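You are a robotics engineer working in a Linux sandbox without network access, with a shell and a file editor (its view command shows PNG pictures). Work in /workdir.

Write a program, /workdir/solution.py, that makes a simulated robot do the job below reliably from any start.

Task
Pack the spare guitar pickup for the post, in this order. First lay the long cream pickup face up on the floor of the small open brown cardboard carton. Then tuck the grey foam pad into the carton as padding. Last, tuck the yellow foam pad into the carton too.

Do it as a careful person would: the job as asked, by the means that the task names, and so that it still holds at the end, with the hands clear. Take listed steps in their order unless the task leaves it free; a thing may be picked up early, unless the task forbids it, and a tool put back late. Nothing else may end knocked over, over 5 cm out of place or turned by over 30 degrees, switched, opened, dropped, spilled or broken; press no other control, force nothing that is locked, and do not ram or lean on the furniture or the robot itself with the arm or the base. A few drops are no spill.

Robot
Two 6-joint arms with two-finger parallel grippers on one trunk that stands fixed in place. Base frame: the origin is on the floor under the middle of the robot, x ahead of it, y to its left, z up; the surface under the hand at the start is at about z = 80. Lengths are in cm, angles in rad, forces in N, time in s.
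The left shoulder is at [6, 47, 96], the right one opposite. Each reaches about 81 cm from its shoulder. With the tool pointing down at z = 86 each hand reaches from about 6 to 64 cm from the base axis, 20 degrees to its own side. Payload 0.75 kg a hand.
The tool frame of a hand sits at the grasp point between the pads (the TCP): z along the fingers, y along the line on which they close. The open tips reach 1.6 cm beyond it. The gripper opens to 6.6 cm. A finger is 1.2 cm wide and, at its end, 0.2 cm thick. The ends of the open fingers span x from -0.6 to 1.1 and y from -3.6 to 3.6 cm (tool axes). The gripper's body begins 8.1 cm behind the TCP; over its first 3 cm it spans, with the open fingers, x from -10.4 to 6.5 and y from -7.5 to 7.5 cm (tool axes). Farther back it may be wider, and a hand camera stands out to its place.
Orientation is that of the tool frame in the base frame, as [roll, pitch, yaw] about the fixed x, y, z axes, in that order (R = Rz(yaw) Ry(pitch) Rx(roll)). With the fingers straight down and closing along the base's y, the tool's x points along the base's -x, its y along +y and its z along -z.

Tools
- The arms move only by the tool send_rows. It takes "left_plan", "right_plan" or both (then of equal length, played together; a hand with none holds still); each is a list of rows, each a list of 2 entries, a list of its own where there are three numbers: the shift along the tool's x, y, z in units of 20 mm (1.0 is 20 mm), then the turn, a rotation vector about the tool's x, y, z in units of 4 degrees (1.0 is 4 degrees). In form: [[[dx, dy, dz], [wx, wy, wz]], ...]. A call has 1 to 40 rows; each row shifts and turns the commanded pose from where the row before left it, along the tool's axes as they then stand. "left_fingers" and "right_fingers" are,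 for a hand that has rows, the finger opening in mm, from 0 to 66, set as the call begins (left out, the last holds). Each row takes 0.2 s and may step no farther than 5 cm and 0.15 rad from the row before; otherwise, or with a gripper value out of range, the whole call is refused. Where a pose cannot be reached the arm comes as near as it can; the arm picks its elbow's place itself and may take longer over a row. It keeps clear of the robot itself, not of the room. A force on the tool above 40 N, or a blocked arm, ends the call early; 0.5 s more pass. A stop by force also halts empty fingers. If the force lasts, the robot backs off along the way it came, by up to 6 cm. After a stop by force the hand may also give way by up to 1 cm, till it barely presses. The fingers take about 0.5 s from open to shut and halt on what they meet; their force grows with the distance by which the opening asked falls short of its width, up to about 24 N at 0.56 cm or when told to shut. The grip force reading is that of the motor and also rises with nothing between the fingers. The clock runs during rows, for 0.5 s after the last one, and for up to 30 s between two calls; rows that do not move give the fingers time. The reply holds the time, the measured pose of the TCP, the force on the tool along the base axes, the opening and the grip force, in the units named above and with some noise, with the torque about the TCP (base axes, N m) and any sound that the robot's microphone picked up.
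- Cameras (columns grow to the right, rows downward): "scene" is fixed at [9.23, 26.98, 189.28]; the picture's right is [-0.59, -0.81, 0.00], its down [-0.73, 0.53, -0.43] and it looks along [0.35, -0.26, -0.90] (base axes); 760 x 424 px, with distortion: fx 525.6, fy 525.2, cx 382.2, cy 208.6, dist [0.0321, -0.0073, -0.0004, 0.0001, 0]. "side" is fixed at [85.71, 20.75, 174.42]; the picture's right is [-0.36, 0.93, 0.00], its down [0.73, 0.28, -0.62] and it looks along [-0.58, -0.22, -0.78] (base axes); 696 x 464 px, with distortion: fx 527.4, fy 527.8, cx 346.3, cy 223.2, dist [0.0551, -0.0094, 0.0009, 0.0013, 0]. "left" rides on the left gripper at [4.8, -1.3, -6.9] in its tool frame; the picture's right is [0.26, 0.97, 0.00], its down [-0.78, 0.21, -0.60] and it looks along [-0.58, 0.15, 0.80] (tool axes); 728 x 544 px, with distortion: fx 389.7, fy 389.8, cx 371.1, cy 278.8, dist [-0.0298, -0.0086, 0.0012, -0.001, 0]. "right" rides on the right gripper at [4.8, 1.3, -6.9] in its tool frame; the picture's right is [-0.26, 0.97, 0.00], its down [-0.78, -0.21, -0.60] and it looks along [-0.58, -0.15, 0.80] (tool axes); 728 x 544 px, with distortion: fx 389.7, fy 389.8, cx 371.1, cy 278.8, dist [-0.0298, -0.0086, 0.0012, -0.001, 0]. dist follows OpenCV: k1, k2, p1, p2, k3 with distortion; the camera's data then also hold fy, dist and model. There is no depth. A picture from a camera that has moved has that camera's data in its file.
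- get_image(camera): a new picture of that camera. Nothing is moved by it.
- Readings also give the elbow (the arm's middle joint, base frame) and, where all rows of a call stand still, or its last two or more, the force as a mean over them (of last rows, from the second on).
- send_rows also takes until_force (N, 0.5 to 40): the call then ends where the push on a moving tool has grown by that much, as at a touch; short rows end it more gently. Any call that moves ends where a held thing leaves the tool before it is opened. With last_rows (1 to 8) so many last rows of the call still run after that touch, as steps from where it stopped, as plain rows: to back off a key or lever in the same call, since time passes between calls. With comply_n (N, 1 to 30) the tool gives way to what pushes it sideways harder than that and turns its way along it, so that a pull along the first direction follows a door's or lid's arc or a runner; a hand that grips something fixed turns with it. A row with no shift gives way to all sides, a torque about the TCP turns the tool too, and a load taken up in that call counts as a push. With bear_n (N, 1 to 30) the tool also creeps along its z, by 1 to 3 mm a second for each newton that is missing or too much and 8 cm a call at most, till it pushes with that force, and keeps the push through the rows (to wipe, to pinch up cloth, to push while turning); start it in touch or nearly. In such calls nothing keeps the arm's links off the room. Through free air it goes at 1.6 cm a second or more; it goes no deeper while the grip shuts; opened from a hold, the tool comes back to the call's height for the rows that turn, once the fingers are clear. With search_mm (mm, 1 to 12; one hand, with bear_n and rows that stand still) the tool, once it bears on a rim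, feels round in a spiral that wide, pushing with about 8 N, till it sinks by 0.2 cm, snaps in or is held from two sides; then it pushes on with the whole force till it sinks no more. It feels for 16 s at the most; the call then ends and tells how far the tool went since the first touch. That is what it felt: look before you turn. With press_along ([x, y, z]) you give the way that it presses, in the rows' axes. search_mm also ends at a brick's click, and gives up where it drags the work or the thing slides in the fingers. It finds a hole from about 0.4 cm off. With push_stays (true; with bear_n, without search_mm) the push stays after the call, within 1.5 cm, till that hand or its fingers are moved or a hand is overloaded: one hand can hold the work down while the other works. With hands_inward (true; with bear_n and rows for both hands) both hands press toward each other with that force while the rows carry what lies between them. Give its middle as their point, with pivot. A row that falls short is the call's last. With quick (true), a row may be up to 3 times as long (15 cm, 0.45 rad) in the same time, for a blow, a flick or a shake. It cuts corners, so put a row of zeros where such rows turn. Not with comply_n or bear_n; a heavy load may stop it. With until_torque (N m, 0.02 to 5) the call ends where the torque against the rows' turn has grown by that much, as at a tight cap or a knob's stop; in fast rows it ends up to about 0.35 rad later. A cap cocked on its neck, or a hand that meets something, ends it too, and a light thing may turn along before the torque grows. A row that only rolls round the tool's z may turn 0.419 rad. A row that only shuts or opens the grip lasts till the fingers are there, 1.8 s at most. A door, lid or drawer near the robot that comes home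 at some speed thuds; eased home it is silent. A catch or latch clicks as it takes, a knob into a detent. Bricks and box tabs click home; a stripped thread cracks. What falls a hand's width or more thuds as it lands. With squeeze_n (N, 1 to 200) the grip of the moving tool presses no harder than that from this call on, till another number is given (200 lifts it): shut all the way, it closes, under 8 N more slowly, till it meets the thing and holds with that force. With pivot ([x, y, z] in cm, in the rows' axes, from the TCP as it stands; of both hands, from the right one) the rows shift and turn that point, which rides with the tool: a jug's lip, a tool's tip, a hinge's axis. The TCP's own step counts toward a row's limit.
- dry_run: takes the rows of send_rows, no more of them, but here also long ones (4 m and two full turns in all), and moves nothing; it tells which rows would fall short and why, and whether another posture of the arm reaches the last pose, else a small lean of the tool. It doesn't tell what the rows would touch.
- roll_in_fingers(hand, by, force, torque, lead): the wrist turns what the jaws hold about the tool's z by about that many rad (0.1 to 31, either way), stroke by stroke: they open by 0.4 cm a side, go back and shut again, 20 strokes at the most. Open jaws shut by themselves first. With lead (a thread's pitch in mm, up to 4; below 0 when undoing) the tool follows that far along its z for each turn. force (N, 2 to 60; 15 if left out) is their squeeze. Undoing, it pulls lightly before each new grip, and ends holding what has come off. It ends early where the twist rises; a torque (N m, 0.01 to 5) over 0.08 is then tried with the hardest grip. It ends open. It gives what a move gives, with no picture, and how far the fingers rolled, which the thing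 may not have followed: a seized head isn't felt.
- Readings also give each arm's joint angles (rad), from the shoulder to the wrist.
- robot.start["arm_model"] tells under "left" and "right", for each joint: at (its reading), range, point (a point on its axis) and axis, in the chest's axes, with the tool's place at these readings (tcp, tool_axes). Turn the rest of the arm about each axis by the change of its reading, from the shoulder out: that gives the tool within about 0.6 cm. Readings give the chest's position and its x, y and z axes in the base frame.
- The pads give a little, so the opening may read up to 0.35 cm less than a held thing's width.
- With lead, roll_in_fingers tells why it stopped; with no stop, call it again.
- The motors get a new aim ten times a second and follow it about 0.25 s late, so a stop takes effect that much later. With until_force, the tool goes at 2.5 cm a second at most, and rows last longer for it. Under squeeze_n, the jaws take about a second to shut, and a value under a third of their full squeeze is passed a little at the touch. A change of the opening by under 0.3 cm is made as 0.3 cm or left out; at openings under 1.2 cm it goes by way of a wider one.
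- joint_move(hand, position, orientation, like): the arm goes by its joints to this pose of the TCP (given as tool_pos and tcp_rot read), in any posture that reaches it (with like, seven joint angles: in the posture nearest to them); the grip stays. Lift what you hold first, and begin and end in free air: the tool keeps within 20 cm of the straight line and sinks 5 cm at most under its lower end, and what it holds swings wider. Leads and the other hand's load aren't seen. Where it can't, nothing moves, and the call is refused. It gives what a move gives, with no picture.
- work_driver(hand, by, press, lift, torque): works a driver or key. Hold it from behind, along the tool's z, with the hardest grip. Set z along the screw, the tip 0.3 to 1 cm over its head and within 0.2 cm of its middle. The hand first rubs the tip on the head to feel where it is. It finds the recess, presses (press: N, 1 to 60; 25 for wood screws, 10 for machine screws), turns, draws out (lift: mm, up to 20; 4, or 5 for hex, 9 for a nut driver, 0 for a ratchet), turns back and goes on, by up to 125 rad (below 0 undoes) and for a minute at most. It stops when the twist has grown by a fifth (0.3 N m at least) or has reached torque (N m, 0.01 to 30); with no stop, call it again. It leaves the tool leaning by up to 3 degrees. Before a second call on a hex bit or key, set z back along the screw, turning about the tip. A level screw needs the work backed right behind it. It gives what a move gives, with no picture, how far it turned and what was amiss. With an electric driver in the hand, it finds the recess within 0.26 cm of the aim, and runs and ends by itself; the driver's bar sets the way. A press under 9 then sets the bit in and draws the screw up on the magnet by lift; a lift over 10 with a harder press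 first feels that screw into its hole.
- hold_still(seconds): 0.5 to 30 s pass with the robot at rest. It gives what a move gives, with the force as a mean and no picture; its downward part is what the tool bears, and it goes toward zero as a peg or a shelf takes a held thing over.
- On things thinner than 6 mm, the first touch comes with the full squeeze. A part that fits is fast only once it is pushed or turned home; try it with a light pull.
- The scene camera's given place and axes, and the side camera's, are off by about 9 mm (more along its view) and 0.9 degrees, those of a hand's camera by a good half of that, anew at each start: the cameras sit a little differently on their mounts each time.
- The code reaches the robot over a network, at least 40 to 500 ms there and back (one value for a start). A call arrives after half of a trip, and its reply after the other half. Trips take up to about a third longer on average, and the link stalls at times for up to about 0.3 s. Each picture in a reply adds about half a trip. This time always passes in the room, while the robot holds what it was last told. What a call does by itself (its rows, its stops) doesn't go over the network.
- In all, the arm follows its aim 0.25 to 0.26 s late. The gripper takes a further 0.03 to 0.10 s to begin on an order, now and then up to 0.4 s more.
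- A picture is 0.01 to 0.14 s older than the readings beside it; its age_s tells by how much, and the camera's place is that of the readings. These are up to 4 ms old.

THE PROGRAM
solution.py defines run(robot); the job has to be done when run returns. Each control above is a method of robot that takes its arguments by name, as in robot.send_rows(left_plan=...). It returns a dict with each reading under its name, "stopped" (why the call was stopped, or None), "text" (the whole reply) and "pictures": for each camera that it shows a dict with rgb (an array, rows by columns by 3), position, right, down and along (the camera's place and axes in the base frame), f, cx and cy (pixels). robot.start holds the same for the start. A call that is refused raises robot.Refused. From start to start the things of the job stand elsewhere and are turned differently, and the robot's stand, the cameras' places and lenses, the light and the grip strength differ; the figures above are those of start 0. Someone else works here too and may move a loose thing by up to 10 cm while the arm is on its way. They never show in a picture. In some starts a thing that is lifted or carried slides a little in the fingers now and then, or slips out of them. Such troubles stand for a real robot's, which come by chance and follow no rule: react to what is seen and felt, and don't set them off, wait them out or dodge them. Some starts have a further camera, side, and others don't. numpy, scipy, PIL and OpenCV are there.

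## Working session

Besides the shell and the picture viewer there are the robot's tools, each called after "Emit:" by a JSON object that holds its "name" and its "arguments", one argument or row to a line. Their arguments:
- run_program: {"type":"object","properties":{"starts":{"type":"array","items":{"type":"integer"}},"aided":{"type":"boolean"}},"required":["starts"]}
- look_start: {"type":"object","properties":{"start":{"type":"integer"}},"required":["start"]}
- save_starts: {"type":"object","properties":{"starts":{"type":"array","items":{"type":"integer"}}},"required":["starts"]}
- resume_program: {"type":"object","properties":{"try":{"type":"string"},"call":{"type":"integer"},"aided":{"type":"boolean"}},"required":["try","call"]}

Start 0 reads:
clock: 0.0
left_tool_pos: [39.61, 47.05, 103.7]
left_tcp_rot: [-3.142, -0.009, 3.14]
left_ft_force: [-0.6, -0.2, -1.2]
left_ft_torque: [0.05, 0.0, 0.0]
left_opening: 6.61
left_gripper_force: 0.0
left_joint angles: [-0.002, -0.068, 0.0, 1.728, 0.0, 1.491, -0.003]
left_elbow: [9.9, 47.0, 126.3]
right_tool_pos: [32.29, -38.79, 112.77]
right_tcp_rot: [-3.138, -0.007, -3.141]
right_ft_force: [0.2, 0.5, 1.1]
right_ft_torque: [-0.02, 0.05, -0.01]
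right_opening: 6.61
right_gripper_force: 0.0
right_joint angles: [0.304, -0.25, 0.0, 1.613, -0.002, 1.787, 0.304]
right_elbow: [4.4, -47.49, 126.5]
chest position: [0.01, 0.0, 96.0]
chest axes: [[1.0, 0.0, 0.0], [0.0, 1.0, 0.0], [0.0, 0.0, 1.0]]
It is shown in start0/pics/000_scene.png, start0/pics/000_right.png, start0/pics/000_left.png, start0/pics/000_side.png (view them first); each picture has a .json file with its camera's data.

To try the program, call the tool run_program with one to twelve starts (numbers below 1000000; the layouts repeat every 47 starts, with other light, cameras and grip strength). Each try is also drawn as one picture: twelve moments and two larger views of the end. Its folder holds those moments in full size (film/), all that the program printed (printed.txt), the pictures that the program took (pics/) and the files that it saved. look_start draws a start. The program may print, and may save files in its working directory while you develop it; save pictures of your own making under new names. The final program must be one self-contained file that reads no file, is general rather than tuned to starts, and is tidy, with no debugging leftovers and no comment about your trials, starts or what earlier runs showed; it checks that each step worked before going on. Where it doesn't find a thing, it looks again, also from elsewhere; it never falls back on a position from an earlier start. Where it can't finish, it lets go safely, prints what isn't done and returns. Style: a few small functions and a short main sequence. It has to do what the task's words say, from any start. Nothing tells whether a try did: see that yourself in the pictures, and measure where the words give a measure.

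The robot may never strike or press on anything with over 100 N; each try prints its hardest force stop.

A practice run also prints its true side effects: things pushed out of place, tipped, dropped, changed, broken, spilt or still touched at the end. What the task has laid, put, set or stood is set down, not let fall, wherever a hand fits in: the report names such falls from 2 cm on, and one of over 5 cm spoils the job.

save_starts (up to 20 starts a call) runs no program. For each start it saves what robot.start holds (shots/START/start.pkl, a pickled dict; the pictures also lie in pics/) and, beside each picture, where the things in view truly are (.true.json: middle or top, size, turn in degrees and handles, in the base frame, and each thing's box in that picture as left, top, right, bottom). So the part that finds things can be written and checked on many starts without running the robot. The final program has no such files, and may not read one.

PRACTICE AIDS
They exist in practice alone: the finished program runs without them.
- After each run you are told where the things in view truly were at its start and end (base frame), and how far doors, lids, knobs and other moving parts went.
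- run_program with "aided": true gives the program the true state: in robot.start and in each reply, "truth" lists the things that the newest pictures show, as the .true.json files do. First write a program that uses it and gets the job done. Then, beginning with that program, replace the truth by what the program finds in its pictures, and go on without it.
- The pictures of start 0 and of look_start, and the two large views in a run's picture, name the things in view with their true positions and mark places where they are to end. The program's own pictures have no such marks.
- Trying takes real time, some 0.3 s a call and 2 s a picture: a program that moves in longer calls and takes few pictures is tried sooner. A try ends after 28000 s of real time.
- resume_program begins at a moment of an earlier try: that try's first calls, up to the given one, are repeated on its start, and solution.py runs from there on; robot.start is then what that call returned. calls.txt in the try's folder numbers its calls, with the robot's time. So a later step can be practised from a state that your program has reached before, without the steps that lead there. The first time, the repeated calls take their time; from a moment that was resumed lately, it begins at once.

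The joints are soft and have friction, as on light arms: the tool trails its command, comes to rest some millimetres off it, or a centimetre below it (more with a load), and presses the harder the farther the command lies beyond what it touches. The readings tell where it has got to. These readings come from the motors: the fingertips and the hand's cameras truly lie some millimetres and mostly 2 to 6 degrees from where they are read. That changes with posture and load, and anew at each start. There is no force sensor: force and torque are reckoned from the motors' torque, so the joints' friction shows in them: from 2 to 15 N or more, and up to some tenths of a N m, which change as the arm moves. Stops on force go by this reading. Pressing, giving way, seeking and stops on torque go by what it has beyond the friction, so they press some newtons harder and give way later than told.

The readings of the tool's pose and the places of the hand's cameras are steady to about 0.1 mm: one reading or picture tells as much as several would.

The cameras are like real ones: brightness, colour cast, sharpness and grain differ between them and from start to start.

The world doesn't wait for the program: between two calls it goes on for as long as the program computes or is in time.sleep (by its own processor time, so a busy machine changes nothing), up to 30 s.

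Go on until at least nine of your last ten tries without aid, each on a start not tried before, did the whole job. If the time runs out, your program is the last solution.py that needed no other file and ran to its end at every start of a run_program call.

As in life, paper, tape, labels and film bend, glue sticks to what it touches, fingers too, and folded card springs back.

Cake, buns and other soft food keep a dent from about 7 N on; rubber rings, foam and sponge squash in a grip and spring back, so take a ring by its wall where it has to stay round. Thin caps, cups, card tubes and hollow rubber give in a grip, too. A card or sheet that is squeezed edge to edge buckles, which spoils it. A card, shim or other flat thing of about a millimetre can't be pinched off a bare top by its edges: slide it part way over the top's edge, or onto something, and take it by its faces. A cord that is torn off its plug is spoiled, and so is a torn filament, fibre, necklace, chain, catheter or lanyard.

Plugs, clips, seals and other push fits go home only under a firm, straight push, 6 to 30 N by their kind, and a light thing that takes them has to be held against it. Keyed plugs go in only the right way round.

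```bash
cd /workdir; ls -laR . | head -50; cat start0/pics/*.json; nproc; free -g; python3 -c "import cv2, numpy, scipy; print(cv2.__version__, numpy.__version__, scipy.__version__)"; pip list 2>/dev/null
```

```text
.:
total 16
drwxr-xr-x  4 agent agent 4096 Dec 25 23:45 .
drwxr-xr-x 22 root  root  4096 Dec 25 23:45 ..
drwxr-xr-x  2 agent agent 4096 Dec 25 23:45 pics
drwxr-xr-x  3 agent agent 4096 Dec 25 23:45 start0

./pics:
total 8
drwxr-xr-x 2 agent agent 4096 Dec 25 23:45 .
drwxr-xr-x 4 agent agent 4096 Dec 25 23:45 ..

./start0:
total 12
drwxr-xr-x 3 agent agent 4096 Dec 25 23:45 .
drwxr-xr-x 4 agent agent 4096 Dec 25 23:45 ..
drwxr-xr-x 2 agent agent 4096 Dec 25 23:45 pics

./start0/pics:
total 2008
drwxr-xr-x 2 agent agent   4096 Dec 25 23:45 .
drwxr-xr-x 3 agent agent   4096 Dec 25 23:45 ..
-rw-r--r-- 1 agent agent    274 Jan  1  1970 000_left.json
-rw-r--r-- 1 agent agent 517056 Jan  1  1970 000_left.png
-rw-r--r-- 1 agent agent    276 Jan  1  1970 000_right.json
-rw-r--r-- 1 agent agent 440513 Jan  1  1970 000_right.png
-rw-r--r-- 1 agent agent    274 Jan  1  1970 000_scene.json
-rw-r--r-- 1 agent agent 573423 Jan  1  1970 000_scene.png
-rw-r--r-- 1 agent agent    273 Jan  1  1970 000_side.json
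-rw-r--r-- 1 agent agent 493378 Jan  1  1970 000_side.png
{"position": [34.87, 45.78, 110.68], "right": [-0.2548, 0.967, 0.0024], "down": [0.7803, 0.2042, 0.5912], "along": [0.5712, 0.1525, -0.8065], "f": 389.7, "cx": 371.1, "cy": 278.8, "fy": 389.8, "dist": [-0.0298, -0.0086, 0.0012, -0.001, 0], "model": "radial", "age_s": 0.023}{"position": [27.7, -37.5, 119.72], "right": [0.2566, 0.9665, -0.0052], "down": [0.7797, -0.2038, 0.5921], "along": [0.5712, -0.1561, -0.8059], "f": 389.7, "cx": 371.1, "cy": 278.8, "fy": 389.8, "dist": [-0.0298, -0.0086, 0.0012, -0.001, 0], "model": "radial", "age_s": 0.027}{"position": [9.23, 26.98, 189.28], "right": [-0.592, -0.8059, 0.0], "down": [-0.7263, 0.5336, -0.4333], "along": [0.3492, -0.2565, -0.9012], "f": 525.6, "cx": 382.2, "cy": 208.6, "fy": 525.2, "dist": [0.0321, -0.0073, -0.0004, 0.0001, 0], "model": "radial", "age_s": 0.032}{"position": [85.71, 20.75, 174.42], "right": [-0.3606, 0.9327, 0.0], "down": [0.7311, 0.2827, -0.621], "along": [-0.5792, -0.2239, -0.7838], "f": 527.4, "cx": 346.3, "cy": 223.2, "fy": 527.8, "dist": [0.0551, -0.0094, 0.0009, 0.0013, 0], "model": "radial", "age_s": 0.045}2
               total        used        free      shared  buff/cache   available
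Mem:               3           0           3           0           0           3
Swap:              0           0           0
4.12.0 2.3.5 1.16.1
```

View /workdir/start0/pics/000_scene.png

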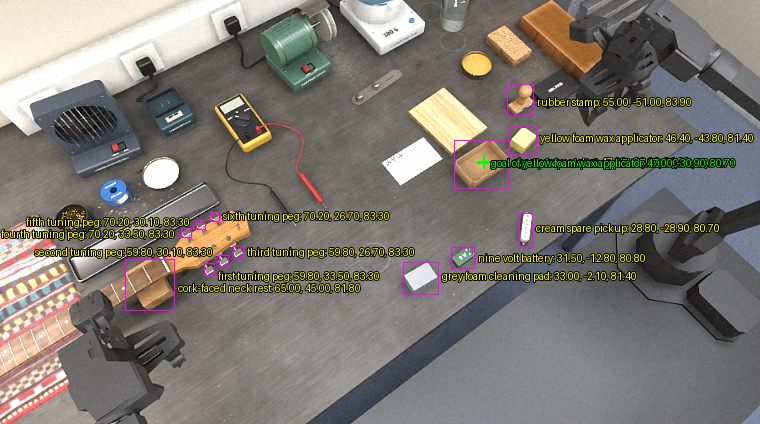

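View /workdir/start0/pics/000_right.png

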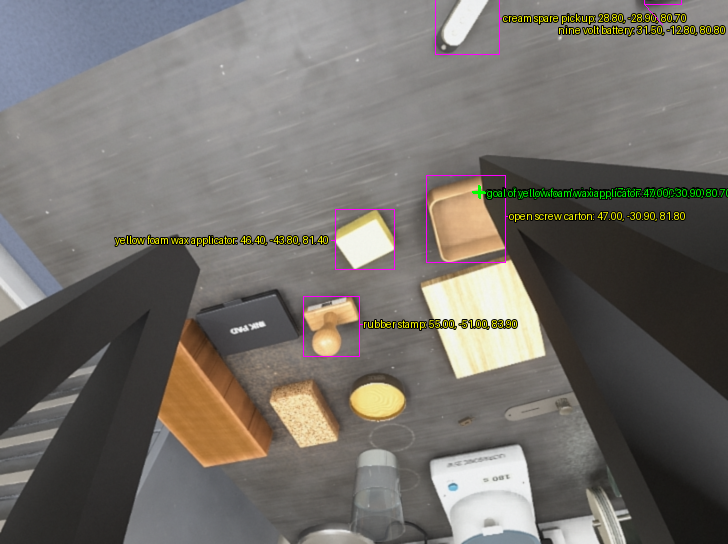

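View /workdir/start0/pics/000_left.png

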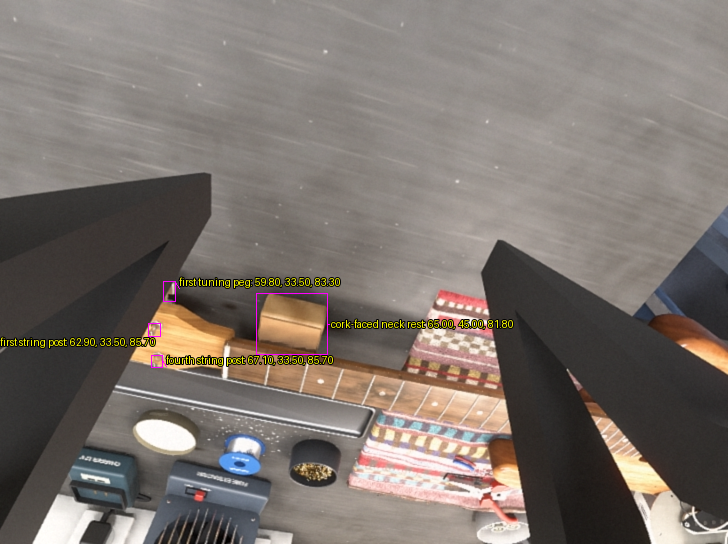

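View /workdir/start0/pics/000_side.png

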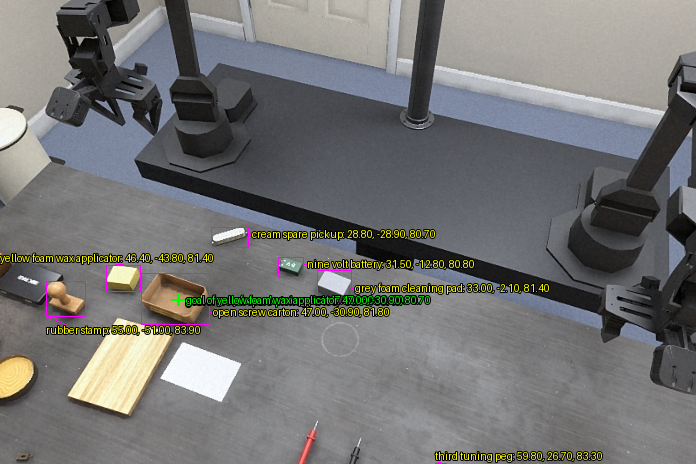

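Emit:
{"name": "save_starts", "arguments": {
  "starts": [0,1,2,3,4,5,6,7,8,9,10,11,12,13,14,15,16,17,18,19]
}}

```text
shots/0: start.pkl, pics/000_scene.true.json, pics/000_right.true.json, pics/000_left.true.json, pics/000_side.true.json
shots/1: start.pkl, pics/000_scene.true.json, pics/000_right.true.json, pics/000_left.true.json, pics/000_side.true.json
shots/2: start.pkl, pics/000_scene.true.json, pics/000_right.true.json, pics/000_left.true.json, pics/000_side.true.json
shots/3: start.pkl, pics/000_scene.true.json, pics/000_right.true.json, pics/000_left.true.json, pics/000_side.true.json
shots/4: start.pkl, pics/000_scene.true.json, pics/000_right.true.json, pics/000_left.true.json, pics/000_side.true.json
shots/5: start.pkl, pics/000_scene.true.json, pics/000_right.true.json, pics/000_left.true.json, pics/000_side.true.json
shots/6: start.pkl, pics/000_scene.true.json, pics/000_right.true.json, pics/000_left.true.json, pics/000_side.true.json
shots/7: start.pkl, pics/000_scene.true.json, pics/000_right.true.json, pics/000_left.true.json, pics/000_side.true.json
shots/8: start.pkl, pics/000_scene.true.json, pics/000_right.true.json, pics/000_left.true.json, pics/000_side.true.json
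shots/9: start.pkl, pics/000_scene.true.json, pics/000_right.true.json, pics/000_left.true.json, pics/000_side.true.json
shots/10: start.pkl, pics/000_scene.true.json, pics/000_right.true.json, pics/000_left.true.json, pics/000_side.true.json
shots/11: start.pkl, pics/000_scene.true.json, pics/000_right.true.json, pics/000_left.true.json, pics/000_side.true.json
shots/12: start.pkl, pics/000_scene.true.json, pics/000_right.true.json, pics/000_left.true.json, pics/000_side.true.json
shots/13: start.pkl, pics/000_scene.true.json, pics/000_right.true.json, pics/000_left.true.json, pics/000_side.true.json
shots/14: start.pkl, pics/000_scene.true.json, pics/000_right.true.json, pics/000_left.true.json, pics/000_side.true.json
shots/15: start.pkl, pics/000_scene.true.json, pics/000_right.true.json, pics/000_left.true.json, pics/000_side.true.json
shots/16: start.pkl, pics/000_scene.true.json, pics/000_right.true.json, pics/000_left.true.json, pics/000_side.true.json
shots/17: start.pkl, pics/000_scene.true.json, pics/000_right.true.json, pics/000_left.true.json, pics/000_side.true.json
shots/18: start.pkl, pics/000_scene.true.json, pics/000_right.true.json, pics/000_left.true.json, pics/000_side.true.json
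shots/19: start.pkl, pics/000_scene.true.json, pics/000_right.true.json, pics/000_left.true.json, pics/000_side.true.json
```

```bash
cd /workdir; ls shots shots/0 shots/0/pics; cat shots/0/pics/000_scene.true.json; python3 -c "
import pickle
s=pickle.load(open('shots/0/start.pkl','rb'))
for k,v in s.items():
    if k=='pictures':
        for c,p in v.items(): print(c,{a:(b.shape if hasattr(b,'shape') and b.size>10 else b) for a,b in p.items()})
    else: print(k,repr(v))
"
```

```text
shots:
0
1
10
11
12
13
14
15
16
17
18
19
2
3
4
5
6
7
8
9

shots/0:
pics
start.pkl

shots/0/pics:
000_left.json
000_left.png
000_left.true.json
000_right.json
000_right.png
000_right.true.json
000_scene.json
000_scene.png
000_scene.true.json
000_side.json
000_side.png
000_side.true.json
{"time_s": 0.0, "things": [{"name": "cream spare pickup", "centre": [28.8, -28.9, 80.7], "size": [8.4, 2.1, 1.5], "yaw": -48.0, "tilt": 0, "foot_top_z": [80.0, 81.5], "box": [519, 213, 532, 246]}, {"name": "screw box", "top": [47.0, -30.9, 80.4], "size": [10.6, 6.6], "yaw": 89.0}, {"name": "grey foam cleaning pad", "centre": [33.0, -2.1, 81.4], "corners": [[35.0, 0.6, 81.8], [31.5, 0.8, 81.8], [31.0, -4.8, 81.8], [34.5, -5.0, 81.8]], "top_z": 82.8, "box": [403, 262, 438, 294]}, {"name": "open screw carton", "centre": [47.0, -30.9, 81.8], "size": [11.2, 7.2, 3.6], "yaw": 89.0, "tilt": 0, "foot_top_z": [80.0, 83.6], "box": [454, 140, 509, 188]}, {"name": "yellow foam wax applicator", "centre": [46.4, -43.8, 81.4], "corners": [[48.7, -45.6, 81.7], [47.7, -41.2, 82.1], [44.1, -42.0, 81.7], [45.1, -46.4, 82.1]], "top_z": 82.8, "box": [509, 127, 536, 154]}, {"name": "first tuning peg", "centre": [59.8, 33.5, 83.3], "moves": "turns", "axis": [-1.0, 0.0, 0.0], "pivot": [61.0, 33.5, 83.3], "now": 0.0, "shut_open":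 [0.0, 360.0], "box": [204, 263, 214, 275]}, {"name": "first string post", "centre": [62.9, 33.5, 85.7], "moves": "turns", "axis": [0.0, 0.0, 1.0], "pivot": [62.9, 33.5, 85.1], "now": 0.0, "shut_open": [0.0, 360.0]}, {"name": "second tuning peg", "centre": [59.8, 30.1, 83.3], "moves": "turns", "axis": [-1.0, 0.0, 0.0], "pivot": [61.0, 30.1, 83.3], "now": 0.0, "shut_open": [0.0, 360.0], "box": [219, 255, 228, 266]}, {"name": "cork-faced neck rest", "centre": [65.0, 45.0, 81.8], "size": [6.0, 9.0, 3.6], "yaw": -90.0, "tilt": 0, "foot_top_z": [80.0, 83.6], "box": [125, 259, 174, 310]}, {"name": "third tuning peg", "centre": [59.8, 26.7, 83.3], "moves": "turns", "axis": [-1.0, 0.0, 0.0], "pivot": [61.0, 26.7, 83.3], "now": 0.0, "shut_open": [0.0, 360.0], "box": [233, 246, 243, 258]}, {"name": "fourth string post", "centre": [67.1, 33.5, 85.7], "moves": "turns", "axis": [0.0, 0.0, 1.0], "pivot": [67.1, 33.5, 85.1], "now": -0.0, "shut_open": [0.0, 360.0]}, {"name": "fourth tuning peg", "centre": [70.2, 33.5, 83.3], "moves": "turns", "axis": [1.0, 0.0, 0.0], "pivot": [69.0, 33.5, 83.3], "now": -0.0, "shut_open": [0.0, 360.0], "box": [181, 228, 191, 237]}, {"name": "rubber stamp", "centre": [55.0, -51.0, 83.9], "size": [6.2, 3.2, 7.8], "yaw": -90.0, "tilt": 0, "foot_top_z": [80.0, 87.8], "handles": [[55.0, -51.0, 86.1]], "box": [507, 84, 533, 115]}, {"name": "fifth tuning peg", "centre": [70.2, 30.1, 83.3], "moves": "turns", "axis": [1.0, 0.0, 0.0], "pivot": [69.0, 30.1, 83.3], "now": -0.0, "shut_open": [0.0, 360.0], "box": [196, 220, 205, 229]}, {"name": "nine volt battery", "centre": [31.5, -12.8, 80.8], "size": [4.8, 2.6, 1.7], "yaw": -90.0, "tilt": 0, "foot_top_z": [80.0, 81.7], "box": [451, 247, 474, 268]}, {"name": "sixth tuning peg", "centre": [70.2, 26.7, 83.3], "moves":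 "turns", "axis": [1.0, 0.0, 0.0], "pivot": [69.0, 26.7, 83.3], "now": -0.0, "shut_open": [0.0, 360.0], "box": [210, 212, 219, 221]}]}stopped None
text 'clock: 0.0\nleft_tool_pos: [39.61, 47.05, 103.7]\nleft_tcp_rot: [-3.142, -0.009, 3.14]\nleft_ft_force: [-0.6, -0.2, -1.2]\nleft_ft_torque: [0.05, 0.0, 0.0]\nleft_opening: 6.61\nleft_gripper_force: 0.0\nleft_joint angles: [-0.002, -0.068, 0.0, 1.728, 0.0, 1.491, -0.003]\nleft_elbow: [9.9, 47.0, 126.3]\nright_tool_pos: [32.29, -38.79, 112.77]\nright_tcp_rot: [-3.138, -0.007, -3.141]\nright_ft_force: [0.2, 0.5, 1.1]\nright_ft_torque: [-0.02, 0.05, -0.01]\nright_opening: 6.61\nright_gripper_force: 0.0\nright_joint angles: [0.304, -0.25, 0.0, 1.613, -0.002, 1.787, 0.304]\nright_elbow: [4.4, -47.49, 126.5]\nchest position: [0.01, 0.0, 96.0]\nchest axes: [[1.0, 0.0, 0.0], [0.0, 1.0, 0.0], [0.0, 0.0, 1.0]]'
clock 0.0
left_tool_pos [39.61, 47.05, 103.7]
left_tcp_rot [-3.142, -0.009, 3.14]
left_ft_force [-0.6, -0.2, -1.2]
left_ft_torque [0.05, 0.0, 0.0]
left_opening 6.61
left_gripper_force 0.0
left_joint angles [-0.002, -0.068, 0.0, 1.728, 0.0, 1.491, -0.003]
left_elbow [9.9, 47.0, 126.3]
right_tool_pos [32.29, -38.79, 112.77]
right_tcp_rot [-3.138, -0.007, -3.141]
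right_ft_force [0.2, 0.5, 1.1]
right_ft_torque [-0.02, 0.05, -0.01]
right_opening 6.61
right_gripper_force 0.0
right_joint angles [0.304, -0.25, 0.0, 1.613, -0.002, 1.787, 0.304]
right_elbow [4.4, -47.49, 126.5]
chest position [0.01, 0.0, 96.0]
chest axes [[1.0, 0.0, 0.0], [0.0, 1.0, 0.0], [0.0, 0.0, 1.0]]
scene {'position': array([  9.23,  26.98, 189.28]), 'right': array([-0.592 , -0.8059,  0.    ]), 'down': array([-0.7263,  0.5336, -0.4333]), 'along': array([ 0.3492, -0.2565, -0.9012]), 'f': 525.6, 'cx': 382.2, 'cy': 208.6, 'fy': 525.2, 'dist': array([ 0.0321, -0.0073, -0.0004,  0.0001,  0.    ]), 'model': 'radial', 'age_s': 0.032, 'rgb': (424, 760, 3)}
right {'position': array([ 27.7 , -37.5 , 119.72]), 'right': array([ 0.2566,  0.9665, -0.0052]), 'down': array([ 0.7797, -0.2038,  0.5921]), 'along': array([ 0.5712, -0.1561, -0.8059]), 'f': 389.7, 'cx': 371.1, 'cy': 278.8, 'fy': 389.8, 'dist': array([-0.0298, -0.0086,  0.0012, -0.001 ,  0.    ]), 'model': 'radial', 'age_s': 0.027, 'rgb': (544, 728, 3)}
left {'position': array([ 34.87,  45.78, 110.68]), 'right': array([-0.2548,  0.967 ,  0.0024]), 'down': array([0.7803, 0.2042, 0.5912]), 'along': array([ 0.5712,  0.1525, -0.8065]), 'f': 389.7, 'cx': 371.1, 'cy': 278.8, 'fy': 389.8, 'dist': array([-0.0298, -0.0086,  0.0012, -0.001 ,  0.    ]), 'model': 'radial', 'age_s': 0.023, 'rgb': (544, 728, 3)}
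side {'position': array([ 85.71,  20.75, 174.42]), 'right': array([-0.3606,  0.9327,  0.    ]), 'down': array([ 0.7311,  0.2827, -0.621 ]), 'along': array([-0.5792, -0.2239, -0.7838]), 'f': 527.4, 'cx': 346.3, 'cy': 223.2, 'fy': 527.8, 'dist': array([ 0.0551, -0.0094,  0.0009,  0.0013,  0.    ]), 'model': 'radial', 'age_s': 0.045, 'rgb': (464, 696, 3)}
arm_model {'left': {'at': [-0.00175, -0.06894, 0.0, 1.72857, -0.00035, 1.49069, -0.00349], 'range': [[-3.05433, 3.05433], [-1.81514, 1.22173], [0.0, 0.0], [0.03491, 3.10669], [-3.05433, 3.05433], [-1.8326, 2.19911], [-3.05433, 3.05433]], 'point': [[6.0, 47.0, -4.81], [6.0, 47.0, 0.0], [6.0, 47.0, 0.0], [9.87, 47.01, 30.34], [29.8, 47.04, 28.56], [39.76, 47.06, 27.67], [39.66, 47.06, 17.2]], 'axis': [[0.0, 0.0, -1.0], [-0.0018, 1.0, 0.0], [0.0, 0.0, 0.0], [-0.0018, 1.0, 0.0], [-0.996, -0.0018, 0.0888], [-0.0017, 1.0, 0.0003], [0.0088, -0.0002, 1.0]], 'slides': [False, False, False, False, False, False, False], 'tcp': [39.59, 47.06, 7.7], 'tool_axes': [[-1.0, 0.0009, 0.008], [0.0009, 1.0, 0.0002], [-0.008, 0.0002, -1.0]]}, 'right': {'at': [0.30369, -0.24958, 0.0, 1.61251, -0.00122, 1.78792, 0.30281], 'range': [[-3.05433, 3.05433], [-1.81514, 1.22173], [0.0, 0.0], [0.03491, 3.10669], [-3.05433, 3.05433], [-1.8326, 2.19911], [-3.05433, 3.05433]], 'point': [[6.0, -47.0, -4.8], [6.0, -47.0, 0.0], [6.0, -47.0, 0.0], [4.44, -47.49, 30.54], [23.11, -41.64, 34.67], [32.45, -38.71, 36.73], [32.36, -38.75, 26.26]], 'axis': [[0.0, 0.0, 1.0], [-0.2991, 0.9542, 0.0], [0.0, 0.0, 0.0], [-0.2991, 0.9542, 0.0], [0.9337, 0.2926, 0.2063], [-0.2988, 0.9543, -0.0011], [-0.0085, -0.0038, -1.0]], 'slides': [False, False, False, False, False, False, False], 'tcp': [32.29, -38.79, 16.76], 'tool_axes': [[-1.0, 0.0002, 0.0077], [0.0002, 1.0, -0.0038],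 [-0.0077, -0.0038, -1.0]]}}
```

Emit:
{"name": "save_starts", "arguments": {
  "starts": [20,21,22,23,24,25,26,27,28,29,30,31,32,33]
}}

```text
shots/20: start.pkl, pics/000_scene.true.json, pics/000_right.true.json, pics/000_left.true.json, pics/000_side.true.json
shots/21: start.pkl, pics/000_scene.true.json, pics/000_right.true.json, pics/000_left.true.json, pics/000_side.true.json
shots/22: start.pkl, pics/000_scene.true.json, pics/000_right.true.json, pics/000_left.true.json, pics/000_side.true.json
shots/23: start.pkl, pics/000_scene.true.json, pics/000_right.true.json, pics/000_left.true.json, pics/000_side.true.json
shots/24: start.pkl, pics/000_scene.true.json, pics/000_right.true.json, pics/000_left.true.json, pics/000_side.true.json
shots/25: start.pkl, pics/000_scene.true.json, pics/000_right.true.json, pics/000_left.true.json, pics/000_side.true.json
shots/26: start.pkl, pics/000_scene.true.json, pics/000_right.true.json, pics/000_left.true.json, pics/000_side.true.json
shots/27: start.pkl, pics/000_scene.true.json, pics/000_right.true.json, pics/000_left.true.json, pics/000_side.true.json
shots/28: start.pkl, pics/000_scene.true.json, pics/000_right.true.json, pics/000_left.true.json, pics/000_side.true.json
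shots/29: start.pkl, pics/000_scene.true.json, pics/000_right.true.json, pics/000_left.true.json, pics/000_side.true.json
shots/30: start.pkl, pics/000_scene.true.json, pics/000_right.true.json, pics/000_left.true.json, pics/000_side.true.json
shots/31: start.pkl, pics/000_scene.true.json, pics/000_right.true.json, pics/000_left.true.json, pics/000_side.true.json
shots/32: start.pkl, pics/000_scene.true.json, pics/000_right.true.json, pics/000_left.true.json, pics/000_side.true.json
shots/33: start.pkl, pics/000_scene.true.json, pics/000_right.true.json, pics/000_left.true.json, pics/000_side.true.json
```

```bash
cd /workdir; cat > summ.py <<'E'
import pickle,json,glob,os,numpy as np
for n in sorted(int(x) for x in os.listdir('shots')):
    s=pickle.load(open(f'shots/{n}/start.pkl','rb'))
    th={}
    for f in glob.glob(f'shots/{n}/pics/*.true.json'):
        for t in json.load(open(f))['things']: th[t['name']]=t
    print(n,list(s['pictures']),'R',s['right_tool_pos'],'L',s['left_tool_pos'],'scene',s['pictures']['scene']['position'],s['pictures']['scene']['rgb'].shape)
    for k,t in th.items():
        if 'peg' in k or 'post' in k or 'screw box' in k or 'neck' in k: continue
        if 'corners' in t:
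            c=np.array(t['corners']); a=c[1]-c[0]; b=c[2]-c[1]
            if np.linalg.norm(a)<np.linalg.norm(b): a,b=b,a
            print('    ',k[:12],t['centre'],'%.1f x %.1f'%(np.linalg.norm(a),np.linalg.norm(b)),'yaw %.0f'%np.degrees(np.arctan2(a[1],a[0])),t['top_z'])
        else: print('    ',k[:12],t.get('centre'),t.get('size'),t.get('yaw'),t.get('tilt'))
E
python3 summ.py | head -90
```

```text
0 ['scene', 'right', 'left', 'side'] R [32.29, -38.79, 112.77] L [39.61, 47.05, 103.7] scene [  9.23  26.98 189.28] (424, 760, 3)
     cream spare  [28.8, -28.9, 80.7] [8.4, 2.1, 1.5] -48.0 0
     grey foam cl [33.0, -2.1, 81.4] 5.6 x 3.5 yaw -95 82.8
     open screw c [47.0, -30.9, 81.8] [11.2, 7.2, 3.6] 89.0 0
     yellow foam  [46.4, -43.8, 81.4] 4.5 x 3.7 yaw 103 82.8
     rubber stamp [55.0, -51.0, 83.9] [6.2, 3.2, 7.8] -90.0 0
     nine volt ba [31.5, -12.8, 80.8] [4.8, 2.6, 1.7] -90.0 0
1 ['scene', 'right', 'left', 'side'] R [32.13, -26.84, 111.47] L [35.2, 4.01, 102.02] scene [ 43.93 -10.22 177.85] (424, 760, 3)
     cream spare  [31.8, -19.6, 80.7] [8.4, 2.1, 1.5] 88.0 0
     grey foam cl [32.3, 23.3, 81.4] 5.6 x 3.5 yaw -177 82.8
     open screw c [42.9, -12.7, 81.8] [11.2, 7.2, 3.6] 105.0 0
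     yellow foam  [34.9, -29.6, 81.4] 4.6 x 3.6 yaw -165 82.8
     nine volt ba [31.5, 5.9, 80.8] [4.8, 2.6, 1.7] -90.0 0
     white index  [58.0, -14.0, 80.0] [12.7, 7.6, 0.0] -90.0 0
     red test pro [64.5, 10.0, 80.6] [1.4, 1.4, 11.0] -90.0 91
     black test p [64.5, 18.0, 80.6] [1.4, 1.4, 11.0] -90.0 91
     rubber stamp [55.0, -46.0, 83.9] [6.2, 3.2, 7.8] -90.0 0
     maple finish [62.0, -28.0, 80.6] [12.0, 16.0, 1.2] -86.0 0
2 ['scene', 'right', 'left', 'side'] R [36.82, -43.54, 107.35] L [39.65, 47.04, 106.81] scene [ 69.44   2.4  186.58] (424, 760, 3)
     cream spare  [34.2, -20.9, 80.7] [8.4, 2.1, 1.5] -74.0 0
     grey foam cl [39.8, 4.0, 81.4] 5.7 x 3.5 yaw -116 82.8
     open screw c [44.7, -25.7, 81.8] [11.2, 7.2, 3.6] -58.0 0
     yellow foam  [53.0, -39.2, 81.4] 4.5 x 3.6 yaw 108 82.8
     rubber stamp [60.0, -51.0, 83.9] [6.2, 3.2, 7.8] -90.0 0
     ink pad lid [58.5, -61.5, 81.4] None None None
     black ink pa [58.7, -61.5, 80.6] [10.8, 7.4, 1.2] -90.0 0
     maple finish [67.0, -33.0, 80.6] [12.0, 16.0, 1.2] -86.0 0
3 ['scene', 'right', 'left', 'side'] R [36.88, -19.61, 102.23] L [34.09, 9.58, 102.17] scene [ 40.5    9.45 173.55] (424, 760, 3)
     cream spare  [33.4, -20.1, 80.7] [8.4, 2.1, 1.5] -93.0 0
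     grey foam cl [48.8, 20.8, 81.4] 5.6 x 3.5 yaw -134 82.8
     open screw c [42.7, -5.7, 81.8] [11.2, 7.2, 3.6] -33.0 0
     yellow foam  [44.4, -19.2, 81.4] 4.6 x 3.6 yaw 128 82.8
     nine volt ba [29.6, 6.8, 80.8] [4.8, 2.6, 1.7] -90.0 0
     white index  [63.0, -19.0, 80.0] [12.7, 7.6, 0.0] -90.0 0
     maple finish [67.0, -33.0, 80.6] [12.0, 16.0, 1.2] -86.0 0
     black test p [69.5, 13.0, 80.6] [1.4, 1.4, 11.0] -90.0 91
     red test pro [69.5, 5.0, 80.6] [1.4, 1.4, 11.0] -90.0 91
     rubber stamp [60.0, -51.0, 83.9] [6.2, 3.2, 7.8] -90.0 0
4 ['scene', 'right', 'left', 'side'] R [34.3, -8.9, 104.12] L [29.59, 19.52, 113.69] scene [ 25.65 -14.49 173.11] (424, 760, 3)
     cream spare  [30.5, -1.5, 80.7] [8.4, 2.1, 1.5] -141.0 0
     grey foam cl [30.4, 26.8, 81.4] 5.7 x 3.5 yaw -144 82.8
     open screw c [47.9, 15.5, 81.8] [11.2, 7.2, 3.6] -65.0 0
     yellow foam  [46.7, -13.9, 81.4] 4.5 x 3.6 yaw -155 82.8
     nine volt ba [31.5, 15.9, 80.8] [4.8, 2.6, 1.7] -90.0 0
     white index  [58.0, -14.0, 80.0] [12.7, 7.6, 0.0] -90.0 0
     maple finish [62.0, -28.0, 80.6] [12.0, 16.0, 1.2] -86.0 0
     red test pro [64.5, 10.0, 80.6] [1.4, 1.4, 11.0] -90.0 91
5 ['scene', 'right', 'left', 'side'] R [29.27, -20.02, 113.63] L [33.47, 11.64, 102.17] scene [  7.4   13.82 167.87] (424, 760, 3)
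     cream spare  [25.7, -11.5, 80.7] [8.4, 2.1, 1.5] -61.0 0
     grey foam cl [39.0, 11.0, 81.4] 5.6 x 3.5 yaw 89 82.8
     open screw c [41.5, -1.7, 81.8] [11.2, 7.2, 3.6] 62.0 0
     yellow foam  [35.9, -15.5, 81.4] 4.6 x 3.6 yaw 124 82.8
     nine volt ba [31.5, 9.2, 80.8] [4.8, 2.6, 1.7] -90.0 0
     white index  [58.0, 1.0, 80.0] [12.7, 7.6, 0.0] -90.0 0
     red test pro [64.5, 25.0, 80.6] [1.4, 1.4, 11.0] -90.0 91
     rubber stamp [55.0, -31.0, 83.9] [6.2, 3.2, 7.8] -90.0 0
     black test p [64.5, 33.0, 80.6] [1.4, 1.4, 11.0] -90.0 91
     maple finish [62.0, -13.0, 80.6] [12.0, 16.0, 1.2] -86.0 0
6 ['scene', 'right', 'left', 'side'] R [27.47, -9.43, 109.17] L [37.36, 18.77, 102.22] scene [ 46.11  32.17 205.67] (424, 760, 3)
     cream spare  [40.4, -10.0, 80.7] [8.4, 2.1, 1.5] -86.0 0
     grey foam cl [47.9, 29.7, 81.4] 5.6 x 3.6 yaw -166 82.8
     open screw c [51.1, 13.2, 81.8] [11.2, 7.2, 3.6] 44.0 0
     yellow foam  [48.0, -11.6, 81.4] 4.6 x 3.7 yaw -166 82.8
     nine volt ba [36.5, 18.9, 80.8] [4.8, 2.6, 1.7] -90.0 0
     black test p [69.5, 13.0, 80.6] [1.4, 1.4, 11.0] -90.0 91
7 ['scene', 'right', 'left', 'side'] R [34.3, -8.69, 102.09] L [26.93, 10.86, 109.56] scene [ 42.87  25.23 171.97] (424, 760, 3)
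     cream spare  [37.8, -1.3, 80.7] [8.4, 2.1, 1.5] 101.0 0
     grey foam cl [38.6, 30.8, 81.4] 5.5 x 3.6 yaw -103 82.8
     open screw c [47.1, -1.0, 81.8] [11.2, 7.2, 3.6] 55.0 0
     yellow foam  [42.4, -14.1, 81.4] 4.5 x 3.6 yaw -108 82.8
     nine volt ba [35.4, 11.8, 80.8] [4.8, 2.6, 1.7] -90.0 0
     white index  [58.0, -14.0, 80.0] [12.7, 7.6, 0.0] -90.0 0
     maple finish [62.0, -28.0, 80.6] [12.0, 16.0, 1.2] -86.0 0
     red test pro [64.5, 10.0, 80.6] [1.4, 1.4, 11.0] -90.0 91
8 ['scene', 'right', 'left', 'side'] R [31.73, -15.72, 105.1] L [34.42, 8.24, 102.04] scene [ 53.82  21.32 204.49] (424, 760, 3)
     cream spare  [32.9, -20.1, 80.7] [8.4, 2.1, 1.5] 52.0 0
     grey foam cl [50.7, 15.9, 81.4] 5.6 x 3.6 yaw -174 82.8
     open screw c [46.7, -2.1, 81.8] [11.2, 7.2, 3.6] -112.0 0
     yellow foam  [47.0, -13.7, 81.4] 4.5 x 3.7 yaw 121 82.8
     nine volt ba [36.5, 8.4, 80.8] [4.8, 2.6, 1.7] -90.0 0
     white index  [63.0, -14.0, 80.0] [12.7, 7.6, 0.0] -90.0 0
     red test pro [69.5, 10.0, 80.6] [1.4, 1.4, 11.0] -90.0 91
     black test p [69.5, 18.0, 80.6] [1.4, 1.4, 11.0] -90.0 91
     maple finish [67.0, -28.0, 80.6] [12.0, 16.0, 1.2] -86.0 0
9 ['scene', 'right', 'left', 'side'] R [27.36, -9.68, 108.33] L [32.21, 14.72, 102.21] scene [ 42.8   11.21 173.22] (424, 760, 3)
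     cream spare  [25.5, 0.4, 80.7] [8.4, 2.1, 1.5] 128.0 0
     grey foam cl [45.1, 24.0, 81.4] 5.6 x 3.6 yaw -101 82.8
     open screw c [45.8, -0.3, 81.8] [11.2, 7.2, 3.6] 2.0 0
     yellow foam  [33.2, -10.2, 81.4] 4.6 x 3.7 yaw -98 82.8
     nine volt ba [31.5, 16.0, 80.8] [4.8, 2.6, 1.7] -90.0 0Traceback (most recent call last):
  File "/workdir/summ.py", line 14, in <module>
    else: print('    ',k[:12],t.get('centre'),t.get('size'),t.get('yaw'),t.get('tilt'))
          ~~~~~^^^^^^^^^^^^^^^^^^^^^^^^^^^^^^^^^^^^^^^^^^^^^^^^^^^^^^^^^^^^^^^^^^^^^^^^
BrokenPipeError: [Errno 32] Broken pipe
```

```bash
cd /workdir; cat > summ.py <<'E'
import pickle,json,glob,os,numpy as np
for n in sorted(int(x) for x in os.listdir('shots')):
    s=pickle.load(open(f'shots/{n}/start.pkl','rb'))
    th={}
    for f in glob.glob(f'shots/{n}/pics/*.true.json'):
        for t in json.load(open(f))['things']: th[t['name']]=t
    am=s['arm_model']
    o=f"{n:2d} sh {am['left']['point'][1]} ch{s['chest position']} "
    for k in ['cream spare pickup','grey foam cleaning pad','yellow foam wax applicator','open screw carton']:
        t=th.get(k)
        if t is None: o+=' NONE';continue
        if 'corners' in t:
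            c=np.array(t['corners']); a=c[1]-c[0]; b=c[2]-c[1]
            if np.linalg.norm(a)<np.linalg.norm(b): a,b=b,a
            y=np.degrees(np.arctan2(a[1],a[0]))
        else: y=t['yaw']
        o+=' | %s %5.1f %5.1f %4.1f %4.0f'%(k[0],*t['centre'],y%180)
    print(o, 'side' in s['pictures'])
E
python3 summ.py
python3 - <<'E'
import cv2,numpy as np
for k in range(3):
    ims=[cv2.imread(f'/workdir/shots/{n}/pics/000_scene.png') for n in range(1+k*6,7+k*6)]
    cv2.imwrite(f'/tmp/m{k}.png',np.vstack([np.hstack(ims[i:i+2]) for i in range(0,6,2)]))
E
```

```text
 0 sh [6.0, 47.0, 0.0] ch[0.01, 0.0, 96.0]  | c  28.8 -28.9 80.7  132 | g  33.0  -2.1 81.4   85 | y  46.4 -43.8 81.4  103 | o  47.0 -30.9 81.8   89 True
 1 sh [6.0, 47.0, 0.0] ch[-0.0, -0.02, 96.0]  | c  31.8 -19.6 80.7   88 | g  32.3  23.3 81.4    3 | y  34.9 -29.6 81.4   15 | o  42.9 -12.7 81.8  105 True
 2 sh [6.0, 47.0, 0.0] ch[-0.01, -0.01, 95.99]  | c  34.2 -20.9 80.7  106 | g  39.8   4.0 81.4   64 | y  53.0 -39.2 81.4  108 | o  44.7 -25.7 81.8  122 True
 3 sh [6.0, 47.0, 0.0] ch[0.01, 0.0, 95.99]  | c  33.4 -20.1 80.7   87 | g  48.8  20.8 81.4   46 | y  44.4 -19.2 81.4  128 | o  42.7  -5.7 81.8  147 True
 4 sh [6.0, 47.0, 0.0] ch[0.0, -0.01, 96.0]  | c  30.5  -1.5 80.7   39 | g  30.4  26.8 81.4   36 | y  46.7 -13.9 81.4   25 | o  47.9  15.5 81.8  115 True
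 5 sh [6.0, 47.0, 0.0] ch[0.0, -0.01, 95.98]  | c  25.7 -11.5 80.7  119 | g  39.0  11.0 81.4   89 | y  35.9 -15.5 81.4  124 | o  41.5  -1.7 81.8   62 True
 6 sh [6.0, 47.0, 0.0] ch[0.01, -0.0, 96.02]  | c  40.4 -10.0 80.7   94 | g  47.9  29.7 81.4   14 | y  48.0 -11.6 81.4   14 | o  51.1  13.2 81.8   44 True
 7 sh [6.0, 47.0, 0.0] ch[-0.02, -0.01, 96.0]  | c  37.8  -1.3 80.7  101 | g  38.6  30.8 81.4   77 | y  42.4 -14.1 81.4   72 | o  47.1  -1.0 81.8   55 True
 8 sh [6.0, 47.0, 0.0] ch[0.01, -0.0, 96.0]  | c  32.9 -20.1 80.7   52 | g  50.7  15.9 81.4    6 | y  47.0 -13.7 81.4  121 | o  46.7  -2.1 81.8   68 True
 9 sh [6.0, 47.0, 0.0] ch[-0.01, 0.01, 96.0]  | c  25.5   0.4 80.7  128 | g  45.1  24.0 81.4   79 | y  33.2 -10.2 81.4   82 | o  45.8  -0.3 81.8    2 True
10 sh [6.0, 47.0, 0.0] ch[0.01, 0.01, 96.01]  | c  27.6 -21.5 80.7   62 | g  46.3  -3.9 81.4   71 | y  34.3 -36.5 81.4   27 | o  43.3 -23.3 81.8   33 True
11 sh [6.0, 47.0, 0.0] ch[-0.01, -0.0, 96.0]  | c  34.3 -38.8 80.7  117 | g  36.7   0.6 81.4   24 | y  44.1 -40.4 81.4   11 | o  48.2 -10.4 81.8  118 True
12 sh [6.0, 47.0, 0.0] ch[-0.0, 0.01, 96.0]  | c  29.4 -23.4 80.7    0 | g  35.4   4.3 81.4  148 | y  32.5 -33.7 81.4   27 | o  40.9 -11.6 81.8   70 True
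13 sh [6.0, 47.0, 0.0] ch[0.02, 0.01, 96.0]  | c  35.5 -29.2 80.7  130 | g  47.9  16.4 81.4  110 | y  38.9 -20.2 81.4    0 | o  45.7  -1.3 81.8   65 True
14 sh [6.0, 47.0, 0.0] ch[-0.0, -0.0, 95.99]  | c  39.9  -6.1 80.7   48 | g  48.1  34.8 81.4   23 | y  45.8 -16.2 81.4   14 | o  43.5  19.7 81.8   84 True
15 sh [6.0, 47.0, 0.0] ch[0.0, -0.01, 96.01]  | c  27.0 -27.5 80.7   99 | g  42.8  12.6 81.4  163 | y  46.0 -25.1 81.4   40 | o  46.0  -7.5 81.8   98 True
16 sh [6.0, 47.0, 0.0] ch[-0.01, -0.01, 95.99]  | c  40.3 -18.1 80.7  166 | g  43.8 -10.0 81.4   69 | y  34.4 -26.5 81.4   31 | o  54.8  -1.7 81.8  103 True
17 sh [6.0, 47.0, 0.0] ch[-0.01, 0.01, 96.01]  | c  26.7 -21.3 80.7   81 | g  46.1   9.6 81.4   34 | y  35.3 -16.4 81.4   74 | o  49.9  -4.6 81.8   98 True
18 sh [6.0, 47.0, 0.0] ch[-0.01, -0.01, 96.01]  | c  26.7 -17.9 80.7   10 | g  37.9  19.7 81.4  134 | y  31.6 -25.1 81.4   10 | o  44.2  -8.8 81.8  121 True
19 sh [6.0, 47.0, 0.0] ch[-0.0, 0.01, 96.0]  | c  35.2 -37.0 80.7  140 | g  29.4  -7.6 81.4   27 | y  29.4 -46.2 81.4   44 | o  41.9 -22.2 81.8  167 True
20 sh [6.0, 47.0, 0.0] ch[0.01, -0.0, 95.98]  | c  26.9   1.8 80.7    7 | g  45.1  38.9 81.4   20 | y  32.6 -11.0 81.4  158 | o  47.5  -1.8 81.8   46 True
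21 sh [6.0, 47.0, 0.0] ch[0.01, 0.01, 96.0]  | c  27.4 -20.1 80.7   95 | g  35.4   3.1 81.4   20 | y  42.3 -13.4 81.4  120 | o  45.9  -1.1 81.8  115 True
22 sh [6.0, 47.0, 0.0] ch[-0.01, -0.0, 95.99]  | c  32.8  11.7 80.7  154 | g  34.6  32.0 81.4   51 | y  48.5  -5.7 81.4  110 | o  46.4   6.1 81.8  162 True
23 sh [6.0, 47.0, 0.0] ch[0.0, 0.0, 95.99]  | c  38.1  -8.6 80.7   42 | g  43.4  12.3 81.4  160 | y  47.3 -31.0 81.4   82 | o  50.6 -10.1 81.8   33 True
24 sh [6.0, 47.0, 0.0] ch[-0.0, -0.02, 96.01]  | c  25.7   5.9 80.7   60 | g  41.0  11.4 81.4   47 | y  28.1 -14.5 81.4   60 | o  41.0   0.4 81.8  172 True
25 sh [6.0, 47.0, 0.0] ch[-0.01, 0.02, 95.99]  | c  31.5 -17.6 80.7  126 | g  36.5  28.2 81.4  148 | y  41.2 -15.6 81.4  175 | o  42.3  -1.3 81.8   41 True
26 sh [6.0, 47.0, 0.0] ch[0.01, 0.0, 96.0]  | c  29.4 -22.3 80.7  106 | g  41.1  -1.4 81.4   70 | y  48.3 -44.7 81.4  130 | o  40.2 -14.8 81.8   57 True
27 sh [6.0, 47.0, 0.0] ch[-0.01, -0.0, 95.99]  | c  34.6  13.1 80.7  109 | g  35.1  33.7 81.4  144 | y  48.2 -13.3 81.4   48 | o  45.8   4.4 81.8   85 True
28 sh [6.0, 47.0, 0.0] ch[0.01, 0.02, 96.0]  | c  39.0 -23.5 80.7  143 | g  44.8   7.7 81.4  163 | y  37.9 -31.5 81.4   58 | o  41.1  -5.0 81.8   59 True
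29 sh [6.0, 47.0, 0.0] ch[-0.01, 0.01, 96.01]  | c  26.3 -22.7 80.7   56 | g  32.7  19.2 81.4   68 | y  35.6 -28.7 81.4  150 | o  47.0   2.3 81.8  111 True
30 sh [6.0, 47.0, 0.0] ch[-0.0, 0.01, 95.98]  | c  32.5 -16.7 80.7   66 | g  54.0   4.8 81.4   20 | y  47.4 -35.4 81.4  141 | o  53.8 -12.6 81.8   78 True
31 sh [6.0, 47.0, 0.0] ch[0.0, -0.01, 96.0]  | c  40.9   5.1 80.7  163 | g  47.3  35.9 81.4   57 | y  45.3  -4.5 81.4  122 | o  53.2  12.2 81.8  152 True
32 sh [6.0, 47.0, 0.0] ch[0.0, 0.0, 96.0]  | c  32.3 -12.8 80.7  178 | g  37.9  17.2 81.4   75 | y  42.0 -22.8 81.4  151 | o  48.7  -8.8 81.8   71 True
33 sh [6.0, 47.0, 0.0] ch[-0.01, 0.0, 95.99]  | c  25.8   0.8 80.7   47 | g  38.7  30.3 81.4  107 | y  31.1  -9.5 81.4  155 | o  41.7  13.7 81.8  101 True
```

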